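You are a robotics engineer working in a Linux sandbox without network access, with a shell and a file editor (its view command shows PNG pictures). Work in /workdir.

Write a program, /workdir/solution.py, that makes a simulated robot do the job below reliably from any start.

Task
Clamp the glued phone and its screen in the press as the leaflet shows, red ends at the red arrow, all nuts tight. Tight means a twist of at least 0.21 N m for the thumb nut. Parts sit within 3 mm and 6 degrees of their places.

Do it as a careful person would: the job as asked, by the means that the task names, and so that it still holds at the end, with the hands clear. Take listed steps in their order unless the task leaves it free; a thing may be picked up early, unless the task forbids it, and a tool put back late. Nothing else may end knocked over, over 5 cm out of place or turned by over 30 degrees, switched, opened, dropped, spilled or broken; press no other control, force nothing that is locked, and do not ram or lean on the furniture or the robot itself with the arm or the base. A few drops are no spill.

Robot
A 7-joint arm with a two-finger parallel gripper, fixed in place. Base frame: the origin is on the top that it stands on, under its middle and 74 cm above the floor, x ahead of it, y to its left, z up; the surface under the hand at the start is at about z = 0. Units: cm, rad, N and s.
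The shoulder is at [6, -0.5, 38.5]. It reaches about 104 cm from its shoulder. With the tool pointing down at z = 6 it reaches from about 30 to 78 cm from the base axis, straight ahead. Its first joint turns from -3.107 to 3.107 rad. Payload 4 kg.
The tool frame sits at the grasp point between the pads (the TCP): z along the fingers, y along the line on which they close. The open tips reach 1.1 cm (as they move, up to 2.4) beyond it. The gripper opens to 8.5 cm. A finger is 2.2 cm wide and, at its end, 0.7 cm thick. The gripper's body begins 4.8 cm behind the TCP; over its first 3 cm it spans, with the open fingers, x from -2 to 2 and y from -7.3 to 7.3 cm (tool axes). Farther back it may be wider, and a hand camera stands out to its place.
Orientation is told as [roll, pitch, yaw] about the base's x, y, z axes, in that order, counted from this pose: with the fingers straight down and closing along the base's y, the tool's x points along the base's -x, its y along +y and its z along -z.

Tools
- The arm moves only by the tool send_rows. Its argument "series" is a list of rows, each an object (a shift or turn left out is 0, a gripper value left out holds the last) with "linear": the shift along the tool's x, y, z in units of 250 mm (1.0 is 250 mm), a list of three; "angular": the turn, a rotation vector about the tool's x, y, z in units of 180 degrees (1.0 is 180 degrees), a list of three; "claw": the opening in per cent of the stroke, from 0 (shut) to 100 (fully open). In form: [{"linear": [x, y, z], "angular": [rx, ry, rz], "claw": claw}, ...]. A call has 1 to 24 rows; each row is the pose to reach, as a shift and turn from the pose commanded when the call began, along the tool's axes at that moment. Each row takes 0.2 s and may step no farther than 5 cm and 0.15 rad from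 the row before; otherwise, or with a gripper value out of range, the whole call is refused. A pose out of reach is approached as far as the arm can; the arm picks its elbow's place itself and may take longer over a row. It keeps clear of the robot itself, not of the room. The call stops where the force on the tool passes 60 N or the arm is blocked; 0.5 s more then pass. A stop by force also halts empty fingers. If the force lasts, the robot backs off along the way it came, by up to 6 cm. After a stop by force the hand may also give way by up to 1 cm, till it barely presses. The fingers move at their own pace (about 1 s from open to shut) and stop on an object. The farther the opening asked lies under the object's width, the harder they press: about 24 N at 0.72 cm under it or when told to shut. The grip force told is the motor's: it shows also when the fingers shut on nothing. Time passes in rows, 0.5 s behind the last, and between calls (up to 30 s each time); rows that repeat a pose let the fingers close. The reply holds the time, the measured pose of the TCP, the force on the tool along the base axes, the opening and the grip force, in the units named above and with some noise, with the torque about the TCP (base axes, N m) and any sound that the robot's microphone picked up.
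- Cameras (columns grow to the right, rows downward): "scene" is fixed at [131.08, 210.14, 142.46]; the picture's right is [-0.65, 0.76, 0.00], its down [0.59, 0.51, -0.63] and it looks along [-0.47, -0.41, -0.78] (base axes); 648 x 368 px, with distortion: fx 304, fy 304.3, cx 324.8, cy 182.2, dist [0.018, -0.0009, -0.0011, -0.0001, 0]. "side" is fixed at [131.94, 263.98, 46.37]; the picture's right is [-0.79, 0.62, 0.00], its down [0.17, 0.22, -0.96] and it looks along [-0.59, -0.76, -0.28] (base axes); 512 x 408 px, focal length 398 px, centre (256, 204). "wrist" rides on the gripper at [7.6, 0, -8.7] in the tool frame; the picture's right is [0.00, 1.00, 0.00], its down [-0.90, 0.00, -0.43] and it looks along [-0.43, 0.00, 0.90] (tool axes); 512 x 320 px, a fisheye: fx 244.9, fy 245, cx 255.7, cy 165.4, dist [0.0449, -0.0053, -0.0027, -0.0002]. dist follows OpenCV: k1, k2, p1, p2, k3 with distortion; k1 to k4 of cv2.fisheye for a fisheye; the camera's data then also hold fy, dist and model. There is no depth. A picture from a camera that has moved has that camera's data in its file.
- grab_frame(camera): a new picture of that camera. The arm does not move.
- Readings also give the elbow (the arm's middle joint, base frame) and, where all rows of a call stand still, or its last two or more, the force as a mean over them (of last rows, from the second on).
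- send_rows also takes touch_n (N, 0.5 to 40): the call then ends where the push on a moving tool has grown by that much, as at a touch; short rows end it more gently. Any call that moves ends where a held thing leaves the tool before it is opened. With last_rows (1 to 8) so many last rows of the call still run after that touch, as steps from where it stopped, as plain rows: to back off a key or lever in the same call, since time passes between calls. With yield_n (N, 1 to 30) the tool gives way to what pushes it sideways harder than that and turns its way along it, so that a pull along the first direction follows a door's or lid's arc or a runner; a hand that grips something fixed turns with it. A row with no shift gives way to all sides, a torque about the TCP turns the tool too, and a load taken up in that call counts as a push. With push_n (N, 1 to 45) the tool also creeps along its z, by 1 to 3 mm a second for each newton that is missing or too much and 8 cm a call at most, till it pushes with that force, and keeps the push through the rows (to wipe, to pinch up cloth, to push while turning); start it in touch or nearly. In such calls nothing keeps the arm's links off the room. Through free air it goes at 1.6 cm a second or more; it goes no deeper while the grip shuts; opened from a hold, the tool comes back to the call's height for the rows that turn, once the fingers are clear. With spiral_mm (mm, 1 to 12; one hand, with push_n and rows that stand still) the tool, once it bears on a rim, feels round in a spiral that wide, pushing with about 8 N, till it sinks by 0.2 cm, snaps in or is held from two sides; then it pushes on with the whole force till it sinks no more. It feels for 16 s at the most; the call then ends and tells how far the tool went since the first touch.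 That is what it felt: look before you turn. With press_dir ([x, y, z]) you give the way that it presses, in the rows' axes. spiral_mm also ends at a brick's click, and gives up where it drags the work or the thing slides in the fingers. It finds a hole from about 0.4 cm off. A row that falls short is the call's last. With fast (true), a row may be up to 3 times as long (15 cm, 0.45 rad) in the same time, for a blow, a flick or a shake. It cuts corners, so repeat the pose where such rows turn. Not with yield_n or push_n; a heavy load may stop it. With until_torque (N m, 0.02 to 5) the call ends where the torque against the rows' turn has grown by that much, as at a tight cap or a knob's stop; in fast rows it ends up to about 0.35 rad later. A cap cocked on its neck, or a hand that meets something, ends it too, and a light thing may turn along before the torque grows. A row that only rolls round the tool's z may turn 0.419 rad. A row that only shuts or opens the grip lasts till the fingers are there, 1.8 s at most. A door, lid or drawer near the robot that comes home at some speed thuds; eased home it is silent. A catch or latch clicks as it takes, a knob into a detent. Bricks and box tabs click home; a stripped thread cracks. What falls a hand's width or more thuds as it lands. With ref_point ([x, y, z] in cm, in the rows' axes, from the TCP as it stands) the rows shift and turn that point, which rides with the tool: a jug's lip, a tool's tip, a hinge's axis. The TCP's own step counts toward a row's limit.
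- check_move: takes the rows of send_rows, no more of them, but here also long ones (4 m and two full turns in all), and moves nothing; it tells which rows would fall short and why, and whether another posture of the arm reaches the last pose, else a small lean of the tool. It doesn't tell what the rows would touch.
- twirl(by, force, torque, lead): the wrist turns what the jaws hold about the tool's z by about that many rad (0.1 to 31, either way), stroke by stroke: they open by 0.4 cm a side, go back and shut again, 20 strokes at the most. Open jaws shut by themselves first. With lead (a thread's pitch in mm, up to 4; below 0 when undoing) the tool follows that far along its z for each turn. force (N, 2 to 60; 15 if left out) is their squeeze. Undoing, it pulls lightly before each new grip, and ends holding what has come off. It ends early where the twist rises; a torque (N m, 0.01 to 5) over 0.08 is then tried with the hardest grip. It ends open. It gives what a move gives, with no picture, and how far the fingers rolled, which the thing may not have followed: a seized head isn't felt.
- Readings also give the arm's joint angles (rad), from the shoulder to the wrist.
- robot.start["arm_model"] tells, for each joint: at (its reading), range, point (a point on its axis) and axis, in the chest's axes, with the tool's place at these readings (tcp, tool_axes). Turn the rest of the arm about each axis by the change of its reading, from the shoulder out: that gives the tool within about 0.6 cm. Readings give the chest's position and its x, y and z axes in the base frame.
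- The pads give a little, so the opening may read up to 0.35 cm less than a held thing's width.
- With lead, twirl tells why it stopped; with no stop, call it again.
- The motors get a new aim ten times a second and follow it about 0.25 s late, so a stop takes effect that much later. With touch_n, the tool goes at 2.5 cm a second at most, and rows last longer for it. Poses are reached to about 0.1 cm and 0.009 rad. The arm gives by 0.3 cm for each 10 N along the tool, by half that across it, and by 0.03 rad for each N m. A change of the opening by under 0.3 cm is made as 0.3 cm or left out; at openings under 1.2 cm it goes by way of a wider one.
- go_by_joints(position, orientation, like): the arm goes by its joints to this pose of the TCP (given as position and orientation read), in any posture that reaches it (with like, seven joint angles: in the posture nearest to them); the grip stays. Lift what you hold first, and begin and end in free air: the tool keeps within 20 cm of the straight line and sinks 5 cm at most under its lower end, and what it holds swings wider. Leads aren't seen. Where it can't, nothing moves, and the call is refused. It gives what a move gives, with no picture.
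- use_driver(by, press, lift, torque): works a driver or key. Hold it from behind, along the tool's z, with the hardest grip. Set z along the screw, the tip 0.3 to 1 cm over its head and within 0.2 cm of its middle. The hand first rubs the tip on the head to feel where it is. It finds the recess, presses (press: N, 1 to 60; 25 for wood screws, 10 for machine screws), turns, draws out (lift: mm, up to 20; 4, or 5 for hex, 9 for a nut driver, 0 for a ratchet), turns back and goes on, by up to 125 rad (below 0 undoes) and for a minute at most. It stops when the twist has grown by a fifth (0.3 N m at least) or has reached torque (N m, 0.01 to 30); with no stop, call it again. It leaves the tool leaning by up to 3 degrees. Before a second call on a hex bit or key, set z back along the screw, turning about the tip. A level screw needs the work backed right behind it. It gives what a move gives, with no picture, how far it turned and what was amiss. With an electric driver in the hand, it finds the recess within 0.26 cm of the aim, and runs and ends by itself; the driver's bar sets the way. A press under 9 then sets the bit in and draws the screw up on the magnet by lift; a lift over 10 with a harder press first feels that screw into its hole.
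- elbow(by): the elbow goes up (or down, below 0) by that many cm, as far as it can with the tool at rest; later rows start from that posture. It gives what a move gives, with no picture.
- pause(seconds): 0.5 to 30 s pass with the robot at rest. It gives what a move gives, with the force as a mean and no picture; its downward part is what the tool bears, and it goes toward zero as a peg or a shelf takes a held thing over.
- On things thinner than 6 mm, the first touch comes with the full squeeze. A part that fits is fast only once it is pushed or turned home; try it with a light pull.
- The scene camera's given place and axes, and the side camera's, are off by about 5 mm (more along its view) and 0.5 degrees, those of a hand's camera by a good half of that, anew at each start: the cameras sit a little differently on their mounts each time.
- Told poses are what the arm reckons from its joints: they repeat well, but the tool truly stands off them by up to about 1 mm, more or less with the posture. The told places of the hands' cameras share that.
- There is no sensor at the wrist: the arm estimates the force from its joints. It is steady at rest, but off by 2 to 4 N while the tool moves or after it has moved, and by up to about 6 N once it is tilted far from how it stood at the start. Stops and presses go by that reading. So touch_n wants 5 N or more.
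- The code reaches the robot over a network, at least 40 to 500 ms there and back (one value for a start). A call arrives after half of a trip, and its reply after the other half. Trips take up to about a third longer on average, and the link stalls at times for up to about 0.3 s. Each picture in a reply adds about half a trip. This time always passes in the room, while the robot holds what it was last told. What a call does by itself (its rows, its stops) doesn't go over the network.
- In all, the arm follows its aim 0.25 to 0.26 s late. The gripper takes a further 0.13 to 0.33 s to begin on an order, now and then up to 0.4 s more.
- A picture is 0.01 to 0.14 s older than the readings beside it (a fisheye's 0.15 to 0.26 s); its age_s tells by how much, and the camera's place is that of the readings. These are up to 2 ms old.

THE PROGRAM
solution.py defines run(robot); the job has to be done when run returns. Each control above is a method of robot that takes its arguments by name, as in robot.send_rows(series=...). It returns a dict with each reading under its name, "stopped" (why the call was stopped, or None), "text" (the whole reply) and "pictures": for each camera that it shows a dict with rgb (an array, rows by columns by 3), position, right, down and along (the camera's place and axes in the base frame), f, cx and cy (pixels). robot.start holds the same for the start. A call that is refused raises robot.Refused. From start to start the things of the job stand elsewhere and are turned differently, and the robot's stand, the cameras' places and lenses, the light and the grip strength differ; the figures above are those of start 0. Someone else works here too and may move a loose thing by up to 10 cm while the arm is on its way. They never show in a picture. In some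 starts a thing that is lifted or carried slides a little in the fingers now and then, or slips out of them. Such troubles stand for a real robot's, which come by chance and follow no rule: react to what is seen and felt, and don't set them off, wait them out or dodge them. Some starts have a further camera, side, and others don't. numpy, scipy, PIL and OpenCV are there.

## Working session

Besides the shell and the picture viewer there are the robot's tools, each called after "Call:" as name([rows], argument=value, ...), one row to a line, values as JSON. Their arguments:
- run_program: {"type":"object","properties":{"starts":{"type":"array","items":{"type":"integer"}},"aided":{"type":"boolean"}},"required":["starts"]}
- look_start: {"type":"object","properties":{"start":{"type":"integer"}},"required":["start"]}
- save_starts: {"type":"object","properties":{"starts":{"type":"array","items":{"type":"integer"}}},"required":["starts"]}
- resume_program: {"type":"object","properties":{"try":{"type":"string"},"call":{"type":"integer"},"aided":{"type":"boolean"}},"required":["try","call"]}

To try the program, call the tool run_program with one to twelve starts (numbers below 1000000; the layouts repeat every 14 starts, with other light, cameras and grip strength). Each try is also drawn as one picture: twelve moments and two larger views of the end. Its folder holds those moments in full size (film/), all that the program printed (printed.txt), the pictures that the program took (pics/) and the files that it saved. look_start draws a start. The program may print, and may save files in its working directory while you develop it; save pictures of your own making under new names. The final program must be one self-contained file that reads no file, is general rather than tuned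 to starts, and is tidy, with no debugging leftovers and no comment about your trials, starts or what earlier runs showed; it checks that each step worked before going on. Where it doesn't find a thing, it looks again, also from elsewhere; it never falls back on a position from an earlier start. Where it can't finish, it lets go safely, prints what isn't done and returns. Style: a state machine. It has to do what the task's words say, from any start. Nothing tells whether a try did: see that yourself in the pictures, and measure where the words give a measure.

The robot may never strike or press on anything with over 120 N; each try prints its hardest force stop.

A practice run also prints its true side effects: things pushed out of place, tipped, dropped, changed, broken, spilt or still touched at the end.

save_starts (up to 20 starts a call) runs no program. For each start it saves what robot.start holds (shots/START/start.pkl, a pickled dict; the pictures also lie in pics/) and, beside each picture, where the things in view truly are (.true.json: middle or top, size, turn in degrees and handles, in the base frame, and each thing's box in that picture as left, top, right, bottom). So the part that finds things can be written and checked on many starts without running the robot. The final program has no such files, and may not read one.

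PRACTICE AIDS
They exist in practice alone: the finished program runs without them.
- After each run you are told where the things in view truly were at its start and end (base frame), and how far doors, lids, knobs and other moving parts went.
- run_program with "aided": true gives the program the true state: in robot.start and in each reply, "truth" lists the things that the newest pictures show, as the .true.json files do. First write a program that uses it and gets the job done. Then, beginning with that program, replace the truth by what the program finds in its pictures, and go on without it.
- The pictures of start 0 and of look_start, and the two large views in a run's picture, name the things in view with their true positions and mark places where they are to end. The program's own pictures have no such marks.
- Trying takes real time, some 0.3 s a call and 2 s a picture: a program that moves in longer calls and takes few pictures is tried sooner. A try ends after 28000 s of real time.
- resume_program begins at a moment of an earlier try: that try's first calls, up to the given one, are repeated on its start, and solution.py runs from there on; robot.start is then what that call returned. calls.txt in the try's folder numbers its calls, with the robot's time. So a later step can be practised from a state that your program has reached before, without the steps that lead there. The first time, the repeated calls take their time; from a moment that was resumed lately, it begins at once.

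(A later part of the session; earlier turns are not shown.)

```bash
cd /workdir && cat dev/src/30_arm.py; cat tmp/sub.py; cat dev/trace.py; cat dev/x_torque.py; ls runs | tail -30
```

```text
# ---------------------------------------------------------------------------- motion

UPRIGHT_TOOL = np.diag([-1.0, 1.0, -1.0, 1.0])
SWIVELS = (0, 0.4, -0.4, 0.8, -0.8, 1.2, -1.2)
LEAST_BEND = 0.22  # of the wrist, which is singular when straight
LONGEST_SWING = (0.7,) * 6 + (2.0,)  # for each joint, in one call
MAST_BEARING = 2.1  # the first joint does not get the arm past the camera mast


def is_usable(joints):
    return (joints[..., 5] > LEAST_BEND) & (joints[..., 0] < MAST_BEARING)


class Arm:
    """Moves the robot and keeps its latest readings."""

    def __init__(self, robot):
        self.robot = robot
        self.kinematics = Kinematics(robot.start)
        self.random = np.random.default_rng(0)
        self.note(robot.start)

    def note(self, reply, may_stop=False):
        """Takes over a reply's readings; returns why the call was stopped, where a stop is in order."""
        self.pose = shift(reply['position']) @ turn(Rotation.from_euler('xyz', reply['orientation']).as_rotvec()) @ UPRIGHT_TOOL
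        self.joints = np.array(reply['joint angles'])
        self.opening = reply['opening']
        stopped = reply.get('stopped')
        if stopped and 'left the tool' in stopped:
            raise Dropped(stopped)
        if stopped and not may_stop:
            raise Trouble(stopped)
        return stopped

    def radius(self, points):
        """The level distance from the shoulder."""
        return norm((points - self.kinematics.shoulder)[..., :2])

    def is_at(self, target, within=0.6):
        return norm(self.pose[:3, 3] - target[:3, 3]) < within

    def rest(self, seconds=0.5):
        self.note(self.robot.pause(seconds=seconds))

    def send(self, poses, opening=None, **options):
        claw = {} if opening is None else {'claw': float(np.clip(100 * opening / STROKE, 0, 100))}
        rows = [{'linear': (step[:3, 3] / 25).tolist(), 'angular': (rotation_of(step) / math.pi).tolist(), **claw}
                for step in invert(self.pose) @ np.asarray(poses)]
        return self.note(self.robot.send_rows(series=rows, **options), may_stop=bool(options))

    def stroke(self, target, stride, **options):
        """Sends the tool straight to the target; returns whether a touch, if one was asked for, ended the move."""
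        step = invert(self.pose) @ target
        count = math.ceil(max(norm(step[:3, 3]) / stride, norm(rotation_of(step)) / 0.08, 1))
        poses = between(self.pose, target, np.arange(1, count + 1) / count)
        return any(self.send(poses[first:first + 24], **options) for first in range(0, count, 24))

    def glide(self, target, stride=1.5, **options):
        """The same, and makes sure that the tool gets there unless it touches."""
        for _ in range(2):
            if self.stroke(target, stride, **options):
                return True
            if not self.is_at(target):
                self.rest(1.0)
            if self.is_at(target):
                return False
        raise Trouble('the arm fell short')

    def haul(self, pull):
        """Draws something heavy along. The arm gives under the load, so it goes in short strokes and by what it measures."""
        start = self.pose
        for _ in range(math.ceil(norm(pull) / 0.6) + 3):
            left = norm(pull) - (self.pose - start)[:3, 3] @ unit(pull)
            if left < 0.2 or self.stroke(shift(min(left, 0.6) * unit(pull)) @ self.pose, 0.3, touch_n=30):
                return

    def grip(self, opening):
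        self.send([self.pose] * 2, opening)

    def pressing(self, force):
        """The options that make a call push straight down."""
        return {'push_n': force, 'press_dir': (-self.pose[2, :3]).tolist()}

    def press(self, force):
        self.send([self.pose] * 4, **self.pressing(force))

    def feel_for_hole(self):
        self.send([self.pose] * 3, spiral_mm=4, **self.pressing(10))

    def twirl(self, angle, torque, lead):
        """Turns what is between the fingers; returns whether the torque was reached, and how far they rolled."""
        reply = self.robot.twirl(by=float(angle), force=60, torque=torque, lead=lead)
        stopped = reply.get('stopped') or ''
        slipped = re.search(r'slip, at about ([\d.]+) N m', stopped)
        firm = float(slipped[1]) > 0.75 * torque if slipped else 'torque asked for' in stopped
        self.note(reply, may_stop=firm or angle < 0)
        return firm, reply['fingers rolled']

    def postures(self, tools, space, spare=0.05):
        """The handiest posture for each tool pose and its cost, which is infinite where there is none."""
        every, swivel = np.repeat(tools, len(SWIVELS), 0), np.tile(SWIVELS, len(tools))
        joints = self.kinematics.posture(every, swivel)
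        cost = np.full(len(every), np.inf)
        likely = np.flatnonzero((np.abs(joints) < self.kinematics.high + 0.05).all(1))
        if len(likely):
            joints[likely], reached = self.kinematics.solve(every[likely], joints[likely], spare=spare)
            room = (self.kinematics.high - np.abs(joints[likely])).clip(max=1)
            gap = space.arm_gap(joints[likely])
            strain = 3 * (np.maximum(0, (0.6, 0.3, 0.6, 0.08, 0.9, 0.3, 0.9) - room) ** 2).sum(1) + 0.2 * np.maximum(0, 5 - gap)
            strain += 0.5 * np.abs(swivel[likely]) + 4 * np.maximum(0, 0.5 - joints[likely, 5])
            cost[likely] = np.where(reached & (gap > 0.5) & is_usable(joints[likely]), strain, np.inf)
        cost, joints = cost.reshape(len(tools), -1), joints.reshape(len(tools), -1, 7)
        return joints[np.arange(len(tools)), cost.argmin(1)], cost.min(1)

    def route(self, goal, space):
        """Postures that lead from here to the goal clear of everything, by a lazy search over raised waypoints."""
        kinematics, count = self.kinematics, 60
        ends = np.array([self.joints, goal])
        end_places, end_gaps = kinematics.forward(ends)[0][:, :3, 3], space.gap(ends)
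        share = np.r_[0, 0, 0, 1, 1, 1, self.random.uniform(0, 1, count).round(1)][:, None]
        seeds = ends[0] + share * (ends[1] - ends[0])
        lifts = np.r_[[Z * height for height in (4, 10, 20) * 2], self.random.uniform((-15, -15, 3), (15, 15, 30), (count, 3))]
        tools = shift(lifts) @ kinematics.forward(seeds)[0]
        seeds[6:] += self.random.normal(0, 0.4, (count, 7)) * (0, 0, 1, 0, 1, 0, 0)
        vias = kinematics.solve(tools, seeds, steps=6, spare=0.1)[0]
        nodes = np.r_[ends, vias[is_usable(vias) & (space.gap(vias) > min(*end_gaps, 2.0))]]
        places = kinematics.forward(nodes)[0][:, :3, 3]
        lengths = norm((nodes[:, None] - nodes) * (20, 20, 12, 15, 8, 8, 3)) + norm(places[:, None] - places) + 6

        def is_free(a, b):
            path = np.linspace(nodes[a], nodes[b], int(lengths[a, b] / 2.2) + 2)
            away = norm(kinematics.forward(path)[0][:, None, :3, 3] - end_places)
            return (space.gap(path) >= np.minimum(1.8, (end_gaps - 0.15 + 0.1 * away).min(1))).all()

        queue, done = [(lengths[0, 1], 0.0, [0])], set()
        while queue:
            _, cost, path = heapq.heappop(queue)
            if path[-1] in done or (len(path) > 1 and not is_free(*path[-2:])):
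                continue
            if path[-1] == 1:
                return nodes[path]
            done.add(path[-1])
            for node in set(range(len(nodes))) - done:
                total = cost + lengths[path[-1], node]
                heapq.heappush(queue, (total + lengths[node, 1], total, path + [node]))
        return None

    def swing(self, joints):
        """Goes to a posture near by; returns whether the arm got there by its joints, and not just the tool by rows."""
        tools = self.kinematics.forward(np.linspace(self.joints, joints, 4)[1:])[0]
        angles = Rotation.from_matrix((tools[-1] @ UPRIGHT_TOOL)[:3, :3]).as_euler('xyz')
        try:
            self.note(self.robot.go_by_joints(position=tools[-1, :3, 3].tolist(), orientation=angles.tolist(), like=joints.tolist()))
            return True
        except self.robot.Refused:
            for tool in tools:
                self.glide(tool)
            return False

    def unflip(self, space):
        """Bends the wrist, which rows may leave bent the wrong way, back to its usual side; rises first if that needs room."""
        for _ in range(4):
            path = np.linspace(self.joints, np.r_[self.joints[:5], 0.5, self.joints[6]], 25)[1:]
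            raised = shift(8 * Z) @ self.pose
            if space.gap(path).min() > 1:
                self.send(self.kinematics.forward(path)[0])
            elif space.hand_gap(raised[None])[0] > 1:
                self.glide(raised)
            if self.joints[5] > 0:
                return

    def travel(self, goal, space):
        """Goes to a posture on a way that is free."""
        for _ in range(6):
            if self.joints[5] < 0:
                self.unflip(space)
            if (route := self.route(goal, space)) is None:
                continue
            stops = [joints for start, end in zip(route, route[1:])
                     for joints in np.linspace(start, end, math.floor((np.abs(end - start) / LONGEST_SWING).max()) + 2)[1:]]
            if all(self.swing(joints) for joints in filter(is_usable, stops[:-1])):
                self.swing(goal)
                return
        raise Trouble('there is no free way for the arm')


A='dev/src/30_arm.py'; P='dev/src/70_plan.py'; B='dev/src/60_bench.py'; T='dev/src/55_things.py'; J='dev/src/80_job.py'; R='dev/src/20_robot.py'; TR='dev/trace.py'
def sub(path, old, new, count=1):
    s=open(path).read(); assert s.count(old)>=1, (path, old[:60]); assert count!=1 or s.count(old)==1, ('many', old[:60]); open(path,'w').write(s.replace(old,new))
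import pickle, time, traceback
_log = open('log.txt', 'w'); _views = []; _job = [None]; _state = ['']; _t0 = time.time()
def _P(*a): print(*a, file=_log, flush=True)
_said = []
def print(*a, **k):
    import builtins
    if 'file' in k or len(_said) < 8 or not str(a[0]).startswith('Setback'): builtins.print(*([str(a[0])[:60]] if str(a[0]).startswith('Setback') else a), **k)
    if 'file' not in k: _said.append(a)
def _f(v, n=2): return np.round(np.asarray(v, float), n).tolist()
_NAMES = {'base': 'press base', 'peg': 'stop peg', 'pad': 'silicone pad', 'phone': 'glued phone', 'screen': 'new screen', 'plate': 'clear press plate', 'bush': 'spring bush', 'nut': 'thumb nut'}
_truth = [None]; _H = dict(base=8.2, peg=3.8, pad=1, phone=.7, screen=.3, plate=3.8, bush=1.4, nut=1.5)
def _vs_truth(kind, pose):
    ts = [t for t in _truth[0] or [] if t['name'] == _NAMES.get(kind.name)]
    if not ts: return ''
    c = apply(pose, [[0, 0, _H[kind.name] / 2]])[0]; t = min(ts, key=lambda t: norm(c - t['centre']))
    return f"err {_f(c - t['centre'])} yaw {0 if kind.is_round else (math.degrees(yaw_of(pose)) - t['yaw'] + 90) % 180 - 90:.1f} tilt {math.degrees(tilt_of(pose)):.1f}/{t['tilt']}"
class _Robot:
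    def __init__(s, r): s._r = r; s.start = r.start; s.Refused = r.Refused; s.n = 0
    def __getattr__(s, name):
        def call(**k):
            s.n += 1
            try: r = getattr(s._r, name)(**k)
            except s._r.Refused as e: _P(f'  #{s.n}', name, 'REFUSED', e, _f(_job[0].arm.joints), '->', _f(k.get('like', [])), _f(k.get('position', []), 1)); raise
            if name == 'grab_frame': _truth[0] = r.get('truth'); s.picture = r['pictures'][k['camera']]
            elif name != 'pause':
                opts = {a: b for a, b in k.items() if a not in ('series', 'position', 'orientation', 'like', 'press_dir')}
                if 'series' in k and 'claw' in k['series'][0]: opts['claw'] = round(k['series'][0]['claw'])
                if name != 'go_by_joints' or r.get('stopped') or _VERBOSE:
                    _P(f'  #{s.n}', name, opts or '', 't', round(r.get('time_s', 0)), _f(r.get('position', [])), 'F', _f(r.get('contact_force', []), 0), 'g', r.get('grasp_force'), 'op', r.get('opening'), r.get('stopped') or '', *([r.get('fingers rolled'), r.get('strokes'), _f(r['ft_torque']), _f(r['orientation'], 3), _f(r['joint angles'], 2)] if name == 'twirl' else []))
                for key in r:
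                    if key not in _keys and not key.startswith('stopped'): _keys.add(key); _P('   KEY', key, str(r[key])[:80])
                    if ('sound' in key or 'hear' in key or 'micro' in key) and r[key]: _P('   SOUND', r[key])
                if 'short' in r.get('text', ''): _P('   TEXT', r['text'][:400].replace('\n', ' | '))
            return r
        return call
_VERBOSE = False; _keys = {'truth', 'text', 'pictures'}
_fit = fit
def fit(outlines, pose, views, slack, *a, **k):
    p, s = _fit(outlines, pose, views, slack, *a, **k)
    if _state[0] not in ('survey', 'calibrate', 'search', 'examine') or 'camera_slack' in k and s > 0.5:
        kind = next(x for x in FIXTURES + PARTS if x.outlines[0].tint is outlines[0].tint and x.outlines[0].points.shape == outlines[0].points.shape and np.allclose(x.outlines[0].points[:, ::2], outlines[0].points[:, ::2]))
        _P(f'  fit {kind.name} v{len(_views) - 1}x{len(views)} s={s:.2f} d={_f(p[:3, 3] - pose[:3, 3])} r={_f(np.degrees(rotation_of(p @ invert(pose))), 1)} z={p[2, 3]:.2f}', _vs_truth(kind, p), *([_f(views[0].camera.correction[:3, 3]), _f(np.degrees(rotation_of(views[0].camera.correction)))] if 'camera_slack' in k else []))
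    return p, s
_look = Bench.look
def _N(k): return k.name + '_back' * (k is SCREEN_BACK)
def _look2(self):
    v = _look(self); j = _job[0]
    _views.append(dict(picture=self.arm.robot.picture, tool=v.tool, opening=v.opening, joints=self.arm.joints, truth=_truth[0], state=_state[0], call=self.arm.robot.n, correction=self.camera.correction, gain=self.camera.gain,
                       things=[(_N(t.kind), t.pose) for t in self.things], seated=[(_N(t.kind), t.pose) for t in self.seated], held=self.held and (_N(self.held.kind), self.held.pose), part=j.part and (_N(j.part.kind), j.part.pose)))
    return v
Bench.look = _look2
def _wrap(name):
    f = getattr(Job, name)
    def g(self, *a):
        _state[0] = name; _P(f'{name.upper()} #{self.arm.robot.n} {self.steps[0].kind.name if self.steps else ""} left {len(self.steps)} ({time.time() - _t0:.0f}s)', *a)
        before = list(self.bench.things); r = f(self, *a)
        if name in ('choose', 'carry', 'park', 'reach_nut') and self.move and getattr(r, '__name__', '') not in ('choose', 'examine', 'tighten', 'reach_nut', 'search'): _P(f'  move cost {self.move.cost:.1f} at {_f(self.move.tool[:3, 3], 1)} lean {math.degrees(tilt_of(self.move.tool)):.0f} q {_f(self.move.joints, 1)}', '' if self.move.pull is None else f'pull {_f(self.move.pull, 1)}')
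        if name in ('examine', 'search'): _P('  things', [(_N(t.kind), _f(t.middle, 1), round(math.degrees(tilt_of(t.pose))), _vs_truth(t.kind, t.pose)) for t in self.bench.things if t not in before])
        if name in ('calibrate', 'examine', 'search'): _P('  missing', {k.name: self.bench.missing(k) for k in FIXTURES + PARTS if self.bench.missing(k)}, 'walls', len(self.bench.walls), 'seated', len(self.bench.seated), 'unchecked' * bool(self.unchecked))
        return r
    setattr(Job, name, g)
for _n in 'survey calibrate choose take carry park seat screw confirm after_setback search drag slide_press tighten reach_nut recover finish give_up unscrew examine reopen'.split():
    if hasattr(Job, _n): _wrap(_n)
def run(robot):
    r = _Robot(robot); j = _job[0] = Job(r)
    if '_prepare' in globals(): _prepare(j)
    try: j.run()
    except Exception: _P(traceback.format_exc()); print(traceback.format_exc()[-600:])
    finally: pickle.dump(dict(views=_views), open('views.pkl', 'wb'))
def _prepare(j):
    fin = j.finish
    def finish2():
        fin(); R = j.arm.robot._r
        for nut in [n for n in j.bench.seated if n.kind is NUT][::3]:
            j.turnings = [Turning(nut, TIGHT)]; j.reach_nut(); at = j.arm.pose[:2, 3]; out = []
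            def step(a, look):
                r = R.send_rows(series=[{'angular': [0, 0, a / math.pi]}] * 2); r = R.pause(seconds=0.5); j.arm.note(r)
                s = f"{-r['ft_torque'][2]:.2f}"
                if look:
                    tr = R.grab_frame(camera='wrist')['truth']; t = min((t for t in tr if t['name'] == 'thumb nut'), key=lambda t: norm(np.array(t['centre'][:2]) - at)); b = [t for t in tr if t['name'] == 'press base']
                    s += f"({t['yaw']},{b[0]['yaw'] if b else ''})"
                out.append(s); return r['ft_torque'][2]
            free = [step(0.03, k == 2) for k in range(3)][-1]
            j.arm.grip(0); out.append('grip'); step(0, True)
            for k in range(16):
                if abs(step(0.015, k % 2) - free) > 0.6: break
            j.arm.grip(4.2); out.append('open'); step(0, True); j.back_out()
            _P('TORQUE', ' '.join(out))
    j.finish = finish2
026_start57
026_start62
026_start67
027_start68
027_start69
027_start70
027_start71
027_start72
027_start73
027_start74
027_start75
027_start76
027_start77
027_start78
027_start79
028_start80
028_start81
028_start83
029_start86
029_start87
029_start88
029_start89
029_start90
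029_start91
029_start92
029_start93
029_start94
029_start95
029_start96
029_start97
```

```bash
cd /workdir && cat tmp/nz.py; echo ----; cat lg; echo ---; grep -n "twirl\|^SCREW\|^TIGHTEN\|^REACH\|fit nut" runs/029_start86/log.txt | awk '{print substr($0,1,150)}' | sed -n '1,400p' | grep -v "fit nut" | tail -70
```

```text
import sys,glob,re
d=glob.glob(f'runs/{sys.argv[1]}*')[0]
L=open(d+'/log.txt').read().split('\n')
out=[];z=None;cur=[]
def flush():
    global cur
    if cur: s,z,e=max(cur); out.append(f'z{z:.2f}' + (f'({e:+.2f})' if e is not None else '')); cur=[]
for l in L:
    m=re.match(r'  fit nut v\d+x1 s=([\d.]+).* z=([\d.]+)(?: err \[.*, (-?[\d.]+)\])?',l)
    if m and float(m[2])>6: cur.append((float(m[1]),float(m[2]),float(m[3]) if m[3] else None)); continue
    flush()
    if l.startswith(('REACH_NUT','SEAT')): out.append('\n')
    m=re.search(r"twirl .*'torque': ([\d.]+).* t \d+ \[([-\d.]+), ([-\d.]+).*op [\d.]+ (\D*?) ?(-?[\d.]+) (\d+) \[",l)
    if m: out.append(f"<{float(m[2]):.0f} T{m[1]} {'F' if m[4].strip() else '-'}{float(m[5]):.1f}>")
print(re.sub(r'\n\s*\n+','\n',' '.join(out)))
----
#!/bin/sh
# lg RUN [from-pattern] [to-pattern]: compact log
sed -e 's/; the commanded pose.*//' -e 's/send_rows//' -e 's/the force on the tool changed by as much as was asked/TOUCH/' -e "s/'touch_n': /t/" -e 's/, /,/g' -e 's/-0\.0\([],]\)/0\1/g' -e 's/\.0\([],]\)/\1/g' /workdir/runs/$1*/log.txt | sed -n "/${2:-.}/,/${3:-NEVER}/p" | cut -c1-200
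---
730:SCREW #729 nut left 3 (1327s)
731:  #730 twirl {'by': 12.566370614359172, 'force': 60, 'torque': 0.15, 'lead': 1.25} t 1502 [56.36, 26.83, 9.95] F [0.0, 2.0, 1.0] g 0.0 op 4.4  12.
739:SCREW #733 nut left 3 (1412s)
740:  #734 twirl {'by': 12.566370614359172, 'force': 60, 'torque': 0.15, 'lead': 1.25} t 1570 [56.35, 26.82, 9.65] F [1.0, 2.0, 2.0] g 0.2 op 4.15  12
746:SCREW #737 nut left 3 (1520s)
747:  #738 twirl {'by': 12.566370614359172, 'force': 60, 'torque': 0.15, 'lead': 1.25} t 1638 [56.31, 26.81, 9.49] F [0.0, 2.0, 0.0] g 0.1 op 4.19  12
783:SCREW #767 nut left 2 (1669s)
784:  #768 twirl {'by': 12.566370614359172, 'force': 60, 'torque': 0.15, 'lead': 1.25} t 1762 [50.53, 7.56, 9.79] F [0.0, 2.0, 1.0] g 0.0 op 4.5  12.5
790:SCREW #771 nut left 2 (1778s)
791:  #772 twirl {'by': 12.566370614359172, 'force': 60, 'torque': 0.15, 'lead': 1.25} t 1831 [50.56, 7.53, 9.74] F [0.0, 2.0, 2.0] g 0.1 op 4.19  12.
797:SCREW #775 nut left 2 (1887s)
798:  #776 twirl {'by': 12.566370614359172, 'force': 60, 'torque': 0.15, 'lead': 1.25} t 1899 [50.55, 7.51, 9.4] F [3.0, 2.0, 1.0] g 0.1 op 4.15  12.5
834:SCREW #805 nut left 1 (2048s)
835:  #806 twirl {'by': 12.566370614359172, 'force': 60, 'torque': 0.15, 'lead': 1.25} t 2014 [62.83, 20.59, 9.87] F [3.0, 3.0, 2.0] g 0.0 op 4.37  12
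841:SCREW #809 nut left 1 (2174s)
842:  #810 twirl {'by': 12.566370614359172, 'force': 60, 'torque': 0.15, 'lead': 1.25} t 2083 [62.89, 20.62, 9.61] F [2.0, 2.0, 0.0] g 0.0 op 4.28  12
848:SCREW #813 nut left 1 (2307s)
849:  #814 twirl {'by': 9.965098506692128, 'force': 60, 'torque': 0.15, 'lead': 1.25} t 2136 [62.92, 20.66, 9.44] F [2.0, 2.0, 1.0] g 0.0 op 4.15  9.9
885:SCREW #845  left 0 (2469s)
886:  #846 twirl {'by': 12.566370614359172, 'force': 60, 'torque': 0.15, 'lead': 1.25} t 2244 [43.94, 13.75, 9.82] F [0.0, 2.0, 1.0] g 0.0 op 4.15  12
892:REACH_NUT #849  left 0 (2588s)
900:SCREW #856  left 0 (2594s)
901:  #857 twirl {'by': 12.566370614359172, 'force': 60, 'torque': 0.15, 'lead': 1.25} t 2323 [43.96, 13.76, 9.79] F [1.0, 2.0, 2.0] g 0.0 op 4.43  12
907:REACH_NUT #860  left 0 (2707s)
915:SCREW #865  left 0 (2712s)
916:  #866 twirl {'by': 12.566370614359172, 'force': 60, 'torque': 0.15, 'lead': 1.25} t 2402 [43.97, 13.72, 9.45] F [1.0, 3.0, 2.0] g 0.1 op 4.43  12
924:TIGHTEN #869  left 0 (2835s)
927:REACH_NUT #869  left 0 (2835s)
935:SCREW #875  left 0 (2840s)
936:  #876 twirl {'by': 6.283185307179586, 'force': 60, 'torque': 0.4, 'lead': 1.25} t 2430 [56.34, 26.86, 9.27] F [0.0, 1.0, 2.0] g 0.1 op 4.37 the t
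944:REACH_NUT #879  left 0 (2886s)
952:SCREW #884  left 0 (2890s)
953:  #885 twirl {'by': 6.283185307179586, 'force': 60, 'torque': 0.4, 'lead': 1.25} t 2455 [50.53, 7.56, 9.32] F [2.0, 2.0, 1.0] g 0.1 op 4.15 the tw
961:REACH_NUT #888  left 0 (2939s)
969:SCREW #893  left 0 (2943s)
970:  #894 twirl {'by': 6.283185307179586, 'force': 60, 'torque': 0.4, 'lead': 1.25} t 2496 [62.88, 20.58, 9.39] F [1.0, 2.0, 2.0] g 0.1 op 4.4 the tw
978:REACH_NUT #897  left 0 (3003s)
986:SCREW #903  left 0 (3009s)
987:  #904 twirl {'by': 6.283185307179586, 'force': 60, 'torque': 0.4, 'lead': 1.25} t 2528 [43.96, 13.73, 9.45] F [-0.0, 2.0, 2.0] g 0.0 op 4.4 the t
995:TIGHTEN #907  left 0 (3057s)
998:REACH_NUT #907  left 0 (3057s)
1006:SCREW #913  left 0 (3063s)
1007:  #914 twirl {'by': 6.283185307179586, 'force': 60, 'torque': 0.4, 'lead': 1.25} t 2557 [56.37, 26.66, 9.49] F [2.0, 2.0, 1.0] g 0.1 op 4.4 the t
1015:REACH_NUT #917  left 0 (3106s)
1023:SCREW #922  left 0 (3110s)
1024:  #923 twirl {'by': 6.283185307179586, 'force': 60, 'torque': 0.4, 'lead': 1.25} t 2585 [50.52, 7.5, 9.26] F [3.0, 3.0, 1.0] g 0.0 op 4.5 the twi
1032:REACH_NUT #926  left 0 (3153s)
1040:SCREW #931  left 0 (3157s)
1041:  #932 twirl {'by': 6.283185307179586, 'force': 60, 'torque': 0.4, 'lead': 1.25} t 2611 [62.87, 20.61, 9.44] F [1.0, 2.0, 0.0] g 0.1 op 4.5 the t
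1049:REACH_NUT #935  left 0 (3192s)
1057:SCREW #941  left 0 (3197s)
1058:  #942 twirl {'by': 6.283185307179586, 'force': 60, 'torque': 0.4, 'lead': 1.25} t 2638 [43.97, 13.74, 9.29] F [1.0, 2.0, 1.0] g 0.0 op 4.37 the 
1066:TIGHTEN #945  left 0 (3234s)
1069:REACH_NUT #945  left 0 (3234s)
1077:SCREW #951  left 0 (3240s)
1078:  #952 twirl {'by': 6.283185307179586, 'force': 60, 'torque': 0.4, 'lead': 1.25} t 2690 [56.3, 26.81, 9.29] F [2.0, 1.0, 1.0] g 0.0 op 4.28 the t
1086:REACH_NUT #955  left 0 (3324s)
1094:SCREW #960  left 0 (3329s)
1095:  #961 twirl {'by': 6.283185307179586, 'force': 60, 'torque': 0.4, 'lead': 1.25} t 2718 [50.49, 7.53, 9.32] F [1.0, 2.0, -0.0] g 0.0 op 4.19 the 
1103:REACH_NUT #964  left 0 (3363s)
1111:SCREW #969  left 0 (3367s)
1112:  #970 twirl {'by': 6.283185307179586, 'force': 60, 'torque': 0.4, 'lead': 1.25} t 2743 [62.86, 20.57, 9.47] F [1.0, 2.0, 1.0] g 0.1 op 4.5 the t
1120:REACH_NUT #973  left 0 (3402s)
1128:SCREW #979  left 0 (3407s)
1129:  #980 twirl {'by': 6.283185307179586, 'force': 60, 'torque': 0.4, 'lead': 1.25} t 2769 [44.02, 13.77, 9.3] F [1.0, 1.0, 2.0] g 0.0 op 4.5 the tw
```

```bash
cd /workdir && for s in 86 87 88; do echo == $s; ./py tmp/nz.py 029_start$s | cut -c1-220 | tail -40; done
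```

```text
== 86

 z10.95(-0.10) z7.89(+7.10) z10.86(+0.01) 
 z9.79(+9.74) z9.17(+9.12) z7.54(-0.01) <56 T0.15 -12.6> z7.29 <56 T0.15 -12.6> z7.08 <56 T0.15 -12.6> z6.82 z10.96 
 z9.76(+0.01) z9.29(+0.04) z7.46(-0.09) <51 T0.15 -12.6> z7.34(+0.09) <51 T0.15 -12.6> z7.11(+0.06) <51 T0.15 -12.6> z6.86(+0.11) z10.97(+0.02) 
 z9.80 z9.26 z7.51 <63 T0.15 -12.6> z7.25 <63 T0.15 -12.6> z6.97 <63 T0.15 -10.0> z6.94 z10.98(+0.03) 
 z9.74(-0.01) z9.26(+0.01) z7.49(-0.06) <44 T0.15 -12.6> z7.28(+0.03) 
 z7.27(+0.02) <44 T0.15 -12.6> z7.01(-0.04) 
 z7.02(-0.03) <44 T0.15 -12.6> z6.78(+0.03) 
 z6.80 <56 T0.4 F0.7> z6.78 
 z6.79(+0.04) <51 T0.4 F0.2> z6.79(+0.04) 
 z6.88 <63 T0.4 F2.6> z6.83(+0.08) 
 z6.85(+0.10) <44 T0.4 F1.0> z6.78(+0.03) 
 z6.77 <56 T0.4 F0.8> z6.81 
 z6.80(+0.05) <51 T0.4 F0.8> z6.77(+0.02) 
 z6.83 <63 T0.4 F0.4> z6.83 
 z6.80(+0.05) <44 T0.4 F0.2> z6.76(+0.01) 
 z6.77 <56 T0.4 F2.4> z6.79(+0.04) 
 z6.80(+0.05) <50 T0.4 F0.0> z6.77(+0.02) 
 z6.84 <63 T0.4 F0.4> z6.85 
 z6.80(+0.05) <44 T0.4 F0.2> z6.76(+0.01) z6.81(+0.06)
== 87

 z10.92 
 z9.74 z9.19 z7.44 <28 T0.15 -12.6> z7.40 
 z7.36 <28 T0.15 -12.6> z7.14 <28 T0.15 -12.6> z6.89 <28 T0.15 -11.4> z6.58 z10.92 
 z9.80 z9.12 z7.90 z9.35 
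 z9.73 z9.24 z7.91 z6.46 z10.97 
 z9.83 z9.16 z7.96 z9.86 
 z9.80 z9.14 z7.91 z6.50 z10.93 
 z9.84 z9.11 z7.90 z9.96 
 z9.78 z9.27 z7.88 z6.47 z10.92 
 z9.77 z9.09 z7.91 z6.59 z11.04 
 z9.70 z9.17 z7.91 z9.37 
 z9.77 z9.82 
 z9.83 z9.10 z7.89 z6.54 z10.92 
 z9.75 z9.22 z7.88 z9.34 
 z9.70 z9.13 z7.92 z6.49
== 88

 z11.10(+0.05) 
 z9.75(-0.10) z9.05(-0.10) z7.34(-0.21) <35 T0.15 -12.6> z7.13 <35 T0.15 -12.6> z6.89 <35 T0.15 -11.5> z6.73 z10.89(-0.16) 
 z9.85 z9.09 z7.37(+0.62) <31 T0.15 -12.6> z7.23(+0.48) 
 z7.24(+0.49) <31 T0.15 -12.6> z7.00 
 z7.01(-0.04) <31 T0.15 -12.6> z6.76 z10.99(-0.06) 
 z9.84 z9.05 z7.38(+7.33) <42 T0.15 -12.6> z7.23(+7.18) <42 T0.15 -12.6> z6.96(+6.91) <42 T0.15 -12.6> z6.71(+6.66) z10.93(-0.12) 
 z9.82 z9.14 z7.42 <24 T0.15 -12.6> z7.22(+0.47) 
 z7.21 <24 T0.15 -12.6> z6.97 <24 T0.15 -12.6> z6.75 
 z6.75 <35 T0.4 F2.7> z6.74(-0.01) 
 z6.77(+0.02) <31 T0.4 F1.1> z6.74(-0.01) 
 z6.71(-0.04) <42 T0.4 F0.4> z6.73(-0.02) 
 z6.78 <24 T0.4 F0.7> z6.75(-0.00) 
 z6.75 <35 T0.4 F0.2> z6.72 
 z6.75(-0.00) <31 T0.4 F0.2> z6.73(-0.02) 
 z6.78(+0.03) <42 T0.4 F1.9> z6.74 
 z6.76 <24 T0.4 F0.0> z6.74(-0.01) 
 z6.74 <35 T0.4 F0.2> z6.72 
 z6.72(-0.03) <31 T0.4 F0.2> z6.74(-0.01) 
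 z6.71(-0.04) <42 T0.4 F0.8> z6.73(-0.02) 
 z6.74 <24 T0.4 F3.9> z6.73(-0.02) z6.74(-0.01)
```

```bash
cd /workdir && cat dev/src/55_things.py
```

```text
# ---------------------------------------------------------------------------- the things

def patch(x, y):
    return grid(*(np.arange(low, high + 0.01, 0.4) for low, high in (x, y)))


def ring(radius):
    return radius * about(Z, np.arange(12) * math.pi / 6)[:, :2, 0]


def border(x, y):
    return np.r_[patch((-x, x), (y, y)), patch((-x, x), (-y, -y)), patch((x, x), (-y, y)), patch((-x, -x), (-y, y))]


def slab(length, width, z, rounding=0.0):
    x, y = length / 2 - rounding, width / 2 - rounding
    return Solid.span((-x, x), (-y, y), z, rounding)


def disc(diameter, z, x=0.0, y=0.0):
    return Solid.rod(x, y, z, diameter / 2)


@dataclass(eq=False)
class Kind:
    """A kind of thing, in a frame at the middle of its underside. Red ends point along -x."""
    name: str
    body: list
    outlines: list
    pattern: list  # colours, or with '-' their absence, that show from above at these places
    pattern_height: float
    looks_alike: int = 1  # in so many positions of a full turn; 0 for round things
    count: int = 1
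    width: float = 0.0  # between the fingers
    tip_height: float = 0.0  # of the finger tips over the underside
    least_score: float = 0.08  # of its pattern, for a place to be worth measuring

    @property
    def is_round(self):
        return self.looks_alike == 0

    @property
    def middle(self):
        return self.body[0].pose[:3, 3]

    @property
    def opaque(self):
        return self.body[1:] if self is PLATE else self.body


HOLES = [(-6.99, 0), (6.99, 0), (-4, -3.73), (4, 3.73), (-4, 3.73), (4, -3.73)]
POSTS = [(-9, -4.5), (9, 4.5), (-9, 4.5), (9, -4.5)]
BASE_TOP, POST_TOP = 1.4, 8.2

BASE = Kind(
    'base', [slab(21, 12.4, (0, BASE_TOP))] + [disc(0.8, (BASE_TOP, POST_TOP), *post) for post in POSTS],
    [Outline.around(PALER, slab(21, 12.4, (BASE_TOP,) * 2)),
     Outline(np.array([(-9.9, 0, BASE_TOP), (-8.1, 1.45, BASE_TOP), (-8.1, -1.45, BASE_TOP)]), REDDER)]
    + [Outline.around(DARKER, disc(0.85, (BASE_TOP,) * 2, *hole)) for hole in HOLES],
    [('pale', border(9.6, 5.2)), ('red', patch((-9.4, -8.2), (-0.8, 0.8))), ('-pale', border(11.8, 7.4))], BASE_TOP)
PEG = Kind(
    'peg', [disc(1.4, (1, 3.3)), disc(0.8, (0, 3.8))],
    [Outline.around(PEG_BLUE, disc(1.4, (1, 3.2)), disc(0.8, (3.8, 3.8)))],
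    [('blue', ring(0.3)), ('-blue', ring(2.6))], 2.2,
    looks_alike=0, count=6, width=1.4, tip_height=1.6)
PAD = Kind(
    'pad', [slab(12.3, 5.8, (0, 1))],
    [Outline.around(PAD_GREEN, slab(12.3, 5.8, (0, 1), 0.8))],
    [('green', border(5.2, 2)), ('-green', border(7.2, 4))], 1.5,
    looks_alike=2, count=2, width=5.8, tip_height=0.2)
PHONE = Kind(
    'phone', [slab(12.38, 5.86, (0, 0.7))],
    [Outline.around(DARKER, slab(11.62, 5.04, (0.7, 0.7), 0.55)),
     Outline.around(REDDER, Solid.span((-5.81, -4), (-2.45, 2.45), (0.6, 0.6))),
     Outline.around((0.3, 0.3, 0), Solid.span((-3.16, 4.73), (-2.42, 1.01), (0.6, 0.6)))],
    [('red', patch((-5.2, -4.8), (-1.6, 1.6))), ('pale', patch((-2, 3.6), (-1.6, 0))), ('dark', patch((-3.6, 5.2), (1.8, 1.8)))], 1.5,
    width=5.86, tip_height=0.12)
SCREEN = Kind(
    'screen', [slab(12.38, 5.86, (0, 0.25))],
    [Outline.around(DARKER, slab(12.38, 5.86, (0, 0.25), 0.8)),
     Outline.around(REDDER, Solid.span((-5.88, -4.52), (-1.67, 1.67), (0.25, 0.25)))],
    [('red', patch((-5.4, -5), (-1.2, 1.2))), ('navy', patch((-3.2, 0), (-2, 2))), ('navy', patch((0.4, 5.2), (-2, 2)))], 1.3,
    width=5.86, tip_height=-0.21)  # on a bare top, the tips have to bear on it to catch the thin edge
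SCREEN_BACK = Kind(  # the screen when it has fallen on its face
    'screen', SCREEN.body, SCREEN.outlines[:1],
    [('grey', patch((-5.2, 5.2), (-2, 2)))] + [('-red', patch((x, x), (-1.2, 1.2))) for x in (-5.2, 5.2)]
    + [('-grey', patch((-5.2, 5.2), (y, y))) for y in (-4, 4)] + [('-grey', patch((x, x), (-2, 2))) for x in (-7.2, 7.2)], 1.0,
    looks_alike=2, width=SCREEN.width, tip_height=SCREEN.tip_height, least_score=0.55)
PLATE = Kind(
    'plate', [slab(20.6, 11.6, (0, 1)), disc(3.2, (1, 3.8))],
    [Outline.around(PLATE_BLUE, slab(20.6, 11.55, (0.08, 1))), Outline.around(DARKER, disc(3.15, (2.2, 3.8)), disc(1.8, (1, 1)))],
    [('pale', border(9.2, 4.8)), ('dark', ring(0.5)), ('-pale', border(11.6, 7))], 1.5,
    looks_alike=2, width=3.2, tip_height=1.7)
BUSH = Kind(
    'bush', [disc(2, (0, 1.4))],
    [Outline.around(BUSH_RED, disc(2, (0, 1.4)))],
    [('red', ring(0.6)), ('-red', ring(2))], 1.0,
    looks_alike=0, count=4, width=2.0, tip_height=0.3)
NUT = Kind(
    'nut', [disc(3, (0, 1.5))],
    [Outline.around(tint, disc(diameter, (height, height)), sides=sides)
     for rim, hole, sides in ((1.5, 1.5, (0.35, 1)), (0.5, 0, (-1, -0.35)))
     for tint, diameter, height in ((None, 2.93, rim), (DARKER, 0.85, hole))]
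    + [Outline.around(NUT_BRASS, disc(2.93, (0.5, 1.5)), disc(1.8, (0, 0)))],
    [('brass', ring(1)), ('-brass', ring(2.6))], 1.3,
    looks_alike=0, count=4, width=3.0, tip_height=0.3)
CARTON = Kind(
    'carton', [slab(20, 13, (0, 9))],
    [Outline.around(PALER, slab(20, 13, (9, 9)))],
    [('pale', patch((-8.8, -3.2), (-5.2, 5.2))), ('pale', patch((3.2, 8.8), (-5.2, 5.2))), ('brass', patch((-0.4, 0.4), (-5.6, 5.6)))], 9,
    looks_alike=2)
RACK = Kind(
    'rack', [slab(11.8, 7.3, (0, 1.5))],
    [Outline.around(PALER, slab(11.8, 7.3, (1.5, 1.5)))],
    [('pale', border(5.2, 2.8)), ('wood', border(7.2, 4.8))], 1.5,
    looks_alike=2)
RISERS = [Solid.span(sorted((2 * x, 13.4 * x)), sorted((2 * y, 7 * y)), (0.6, 1.2)) for x in (-1, 1) for y in (-1, 1)]
TRAY = Kind(
    'tray', [slab(29.4, 16.4, (0, 0.6))] + RISERS,
    [Outline.around(BLUER, slab(29.4, 16.4, (0, 0.6)))],
    [('-wood', border(13.6, 7.2)), ('navy', border(11, 4.4)), ('wood', border(16, 9.6))], 0.6,
    looks_alike=2)
BOARD = shift([0, -9.6, 0.45]) @ about(X, math.pi / 3)
LEAFLET = Kind(
    'leaflet', [Solid.span((-21, 21), (0, 30), (-0.5, 0)).moved(BOARD), Solid.span((-21, 21), (-9.6, 9.6), (0, 1))],
    [Outline.around(BLUER, Solid.span((-21, 21), (0, 29.7), (0, 0)).moved(BOARD))],
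    [('pale', patch((x - 6, x + 6), (-8.8, -2))) for x in (-13, 0, 13)] + [('wood', patch((-20, 20), (-13, -10.6)))]
    + [('wood', patch((x - 1.2, x + 1.2), (-12, -8.4))) for x in (-23.2, 23.2)], 1.0)


FLATS = (PAD, PHONE, SCREEN, SCREEN_BACK)
FIXTURES = (LEAFLET, CARTON, BASE, TRAY, RACK)
PARTS = (PLATE, *FLATS, NUT, BUSH, PEG)
SPINS = np.arange(24) * math.pi / 12


@dataclass(eq=False)
class Thing:
    kind: Kind
    pose: np.ndarray

    @property
    def solids(self):
        return [solid.moved(self.pose) for solid in self.kind.body]

    @property
    def middle(self):
        return apply(self.pose, [self.kind.middle])[0]

    @property
    def is_lying(self):
        return self.kind.is_round and tilt_of(self.pose) > 0.8

    @property
    def is_upside_down(self):
        return self.pose[2, 2] < -0.7

    @property
    def will_fall_over(self):
        return self.kind is SCREEN_BACK and self.pose[2, 2] < 0

    @property
    def underside(self):
        return self.middle[2] - (self.kind.width / 2 if self.is_lying else self.kind.middle[2])

    @property
    def slack(self):
        """How far a rough pose may be off, in the base's axes."""
        if self.is_lying:
            leaning = 0.3 if self.kind is NUT else 0.05
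            return 1, 1, 0.3, leaning, leaning, 0.3
        if self.kind in FLATS + (PLATE,):
            return 1, 1, 0.8, 0.15, 0.15, 0.1
        return 1, 1, 0.05 if self.underside < 0.3 else 0.3, 0, 0, 0.1

    def has_colour(self, colour, point):
        """Whether the thing shows that colour at about that point, seen from above."""
        local = apply(invert(self.pose), [point])[0] if not self.is_lying else point - self.middle
        return any(name == colour and norm(marks - local[:2]).min() < 0.9 for name, marks in self.kind.pattern)

    def measured(self, views, blockers, reach):
        """The thing as the pictures show it, and how well they bear that out."""
        def fitted(thing):
            pose, support = fit(self.kind.outlines, thing.pose, views, self.slack, blockers, reach, shift(thing.middle))
            return Thing(self.kind, pose), support

        thing, support = fitted(self)
        if self.kind is NUT or (self.kind is PEG and self.is_lying):
            upended, other = fitted(thing.upended())
            if other > support + 0.04:
                return upended, other
        return thing, support

    def resting(self, beneath):
        """The pose in which a flat thing would come to rest here, on what is beneath it."""
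        stance = level(*self.pose[:2, 3], 0, yaw_of(self.pose))
        spots = grid(*(np.linspace(0.1 - half, half - 0.1, 41) for half in self.kind.body[0].half[:2]), [1])
        slope_x, slope_y, height = linprog(Z, -spots, -ground(apply(stance, spots), beneath, broad=1.8), bounds=(None, None)).x
        return stance @ shift(height * Z) @ turn([slope_y, -slope_x, 0])

    def on_table(self):
        return Thing(self.kind, shift(-self.underside * Z) @ self.pose)

    def towed(self, spot, pull):
        """The poses that a flat thing passes through when that spot on it is drawn along; the rest trails behind."""
        poses, step, spread = [self.pose], pull / 8, norm(self.kind.body[0].extent) ** 2 / 3
        for _ in range(8):
            point = apply(poses[-1], [spot])[0]
            lever = (point - poses[-1][:3, 3]) * (1, 1, 0)
            swing = about(Z, np.cross(lever, step)[2] / (lever @ lever + spread))
            poses.append(shift(point + step) @ swing @ shift(-point) @ poses[-1])
        return np.array(poses)

    def lies_at(self, pose):
        """Whether the thing lies as it would in that pose."""
        off = self.middle - Thing(self.kind, pose).middle
        turns = rotation_of(invert(alike(self.kind, pose)) @ self.pose) * (1, 1, not self.kind.is_round)
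        return norm(off[:2]) < 0.27 and abs(off[2]) < 0.35 and norm(turns).min() < 0.07

    def is_same_as(self, other):
        """Whether the two are one thing, seen twice."""
        off, kind = self.middle - other.middle, self.kind
        return other.kind is kind and norm(off[:2]) < 0.9 * max(kind.width, 1) and abs(off[2]) < (3 if kind.is_round else 1.4)

    def upended(self):
        """A round thing, end for end, with what shows of it in about the same place."""
        return Thing(self.kind, self.pose @ shift(Z * (4.72 if self.kind is PEG else 2 * self.kind.middle[2])) @ about(X, math.pi))

    def overturned(self, slope):
        """A flat thing that lies here, turned over and raised on one end, so that it falls back here the other way up."""
        (length, _, _), top = self.kind.body[0].half, self.kind.body[0].top
        return Thing(self.kind, self.pose @ shift(length * X) @ about(Y, math.pi + slope) @ shift(length * X - top * Z))

    def toppled(self, yaw):
        """A round thing that stands here, laid on its side with its top pointing that way."""
        x, y, floor = self.pose[:3, 3]
        return Thing(self.kind, level(x, y, floor + self.kind.width / 2, yaw) @ about(Y, math.pi / 2) @ shift(-self.kind.middle))

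    def tipped(self):
        """Other ways in which the thing may have come to lie here: on its side if it is round, else propped on an edge."""
        if self.kind.is_round:
            return [self.toppled(yaw) for yaw in SPINS[:12:2]]
        return [Thing(self.kind, self.pose @ shift(0.9 * Z) @ turn(side * lean)) for lean in (0.3 * X, 0.15 * Y) for side in (-1, 1)]


def alike(kind, poses):
    """All the poses in which the kind lies as it does in those given."""
    variants = about(Z, SPINS if kind.is_round else np.arange(kind.looks_alike) * math.pi)
    if kind is BUSH:
        variants = np.r_[variants, Thing(kind, variants).upended().pose]
    return (np.reshape(poses, (-1, 1, 4, 4)) @ variants).reshape(-1, 4, 4)


def solids_of(things):
    return [solid for thing in things for solid in thing.solids]


def ground(points, things, margin=0.0, broad=4.0):
    """The height of the broad things that lie at the points, or within the margin of them; 0 on the bare table."""
    heights = np.zeros(points.shape[:-1])
    for solid in solids_of(things):
        if 2 * solid.extent[:2].min() > broad and tilt_of(solid.pose) < 0.3:
            column = Solid(level(*solid.pose[:3, 3], yaw_of(solid.pose)), (*solid.half[:2], 100), solid.radius)
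            heights = np.maximum(heights, (column.distance(points) < margin) * (solid.pose[2, 3] + solid.half[2]))
    return heights


def spot(kind, views, area, blockers, beneath=()):
    """Things at the rough poses where the kind's pattern shows in the area, with its score, the likeliest first."""
    cell = 0.4
    axes = [np.arange(-half, half, cell) for half in area.half[:2]]
    places = apply(area.pose, grid(*axes, [0])) * (1, 1, 0)
    places[:, 2] = ground(places, beneath)
    points = places + kind.pattern_height * Z
    maps, total = {name.strip('-'): 0 for name, _ in kind.pattern}, 1e-9
    for view in views:
        rays = view.eye[:3, 3] - points
        weight, pixels = view.shows(points, blockers) * rays[:, 2].clip(0) / norm(rays) ** 3, view.pixels(points)
        maps = {name: values + weight * sample(view.shades[name], pixels) for name, values in maps.items()}
        total += weight
    maps = {name: (values / total).reshape(len(axes[0]), -1).astype(np.float32) for name, values in maps.items()}
    yaws = np.arange(0, 2 * math.pi / kind.looks_alike, 0.09) if kind.looks_alike else [0.0]
    best, best_yaw = np.zeros((2, len(axes[0]), len(axes[1])), np.float32)
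    for yaw in yaws:
        score = 1
        for name, marks in kind.pattern:
            cells = np.round(marks @ about(Z, yaw)[:2, :2].T / cell).astype(int)
            radius = np.abs(cells).max()
            kernel = np.zeros((2 * radius + 1,) * 2, np.float32)
            np.add.at(kernel, tuple((cells + radius).T), 1 / len(cells))
            share = cv2.filter2D(maps[name.strip('-')], -1, kernel)
            score = score * (1 - share if name[0] == '-' else share)
        best_yaw[score > best], best = yaw, np.maximum(best, score)
    peaks = np.flatnonzero((best > kind.least_score) & (best >= cv2.dilate(best, np.ones((5, 5)))))
    return [(Thing(kind, level(*places[peak], yaw_of(area.pose) + best_yaw.flat[peak])), best.flat[peak])
            for peak in sorted(peaks, key=lambda peak: -best.flat[peak])]


def locate(kind, views, area, blockers, others, fallen=False):
    """The things of a kind that the pictures show in the area, apart from the others, the surest first.

    Fallen things may lie on their side and on top of the others.
    """
    def is_other(rough):
        if ground(rough.middle, [other for other in others if other.kind is LEAFLET], 0.5) > 0:
            return kind in PARTS  # one of its drawings
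        if not fallen:
            return kind.is_round and ground(rough.middle, others) > 0
        return kind.is_round and any(other.has_colour(kind.pattern[0][0], rough.middle) for other in others)

    candidates, reach = [], 0.8 if kind.is_round else 1.5
    roughs = [(rough, score) for rough, score in spot(kind, views, area, blockers, others * fallen) if not is_other(rough)]
    for rough, score in roughs[:2 * kind.count + 3]:
        near = sorted(views, key=lambda view: norm(view.eye[:3, 3] - rough.middle) + 200 * ~view.shows(rough.middle, blockers))[:4]
        thing, support = rough.measured(near, blockers, reach)
        if fallen and support < 0.9:
            tipped, other = max((guess.measured(near, blockers, reach) for guess in rough.tipped()), key=lambda pair: pair[1])
            if other > support + 0.1:
                thing, support = tipped, other
        if support > (0.5 if kind in PARTS else 0.3):
            candidates.append((score * support, thing))
    found = []
    for _, thing in sorted(candidates, key=lambda pair: -pair[0]):
        if not any(map(thing.is_same_as, [*others, *found])):
            found.append(thing)
    return found
```

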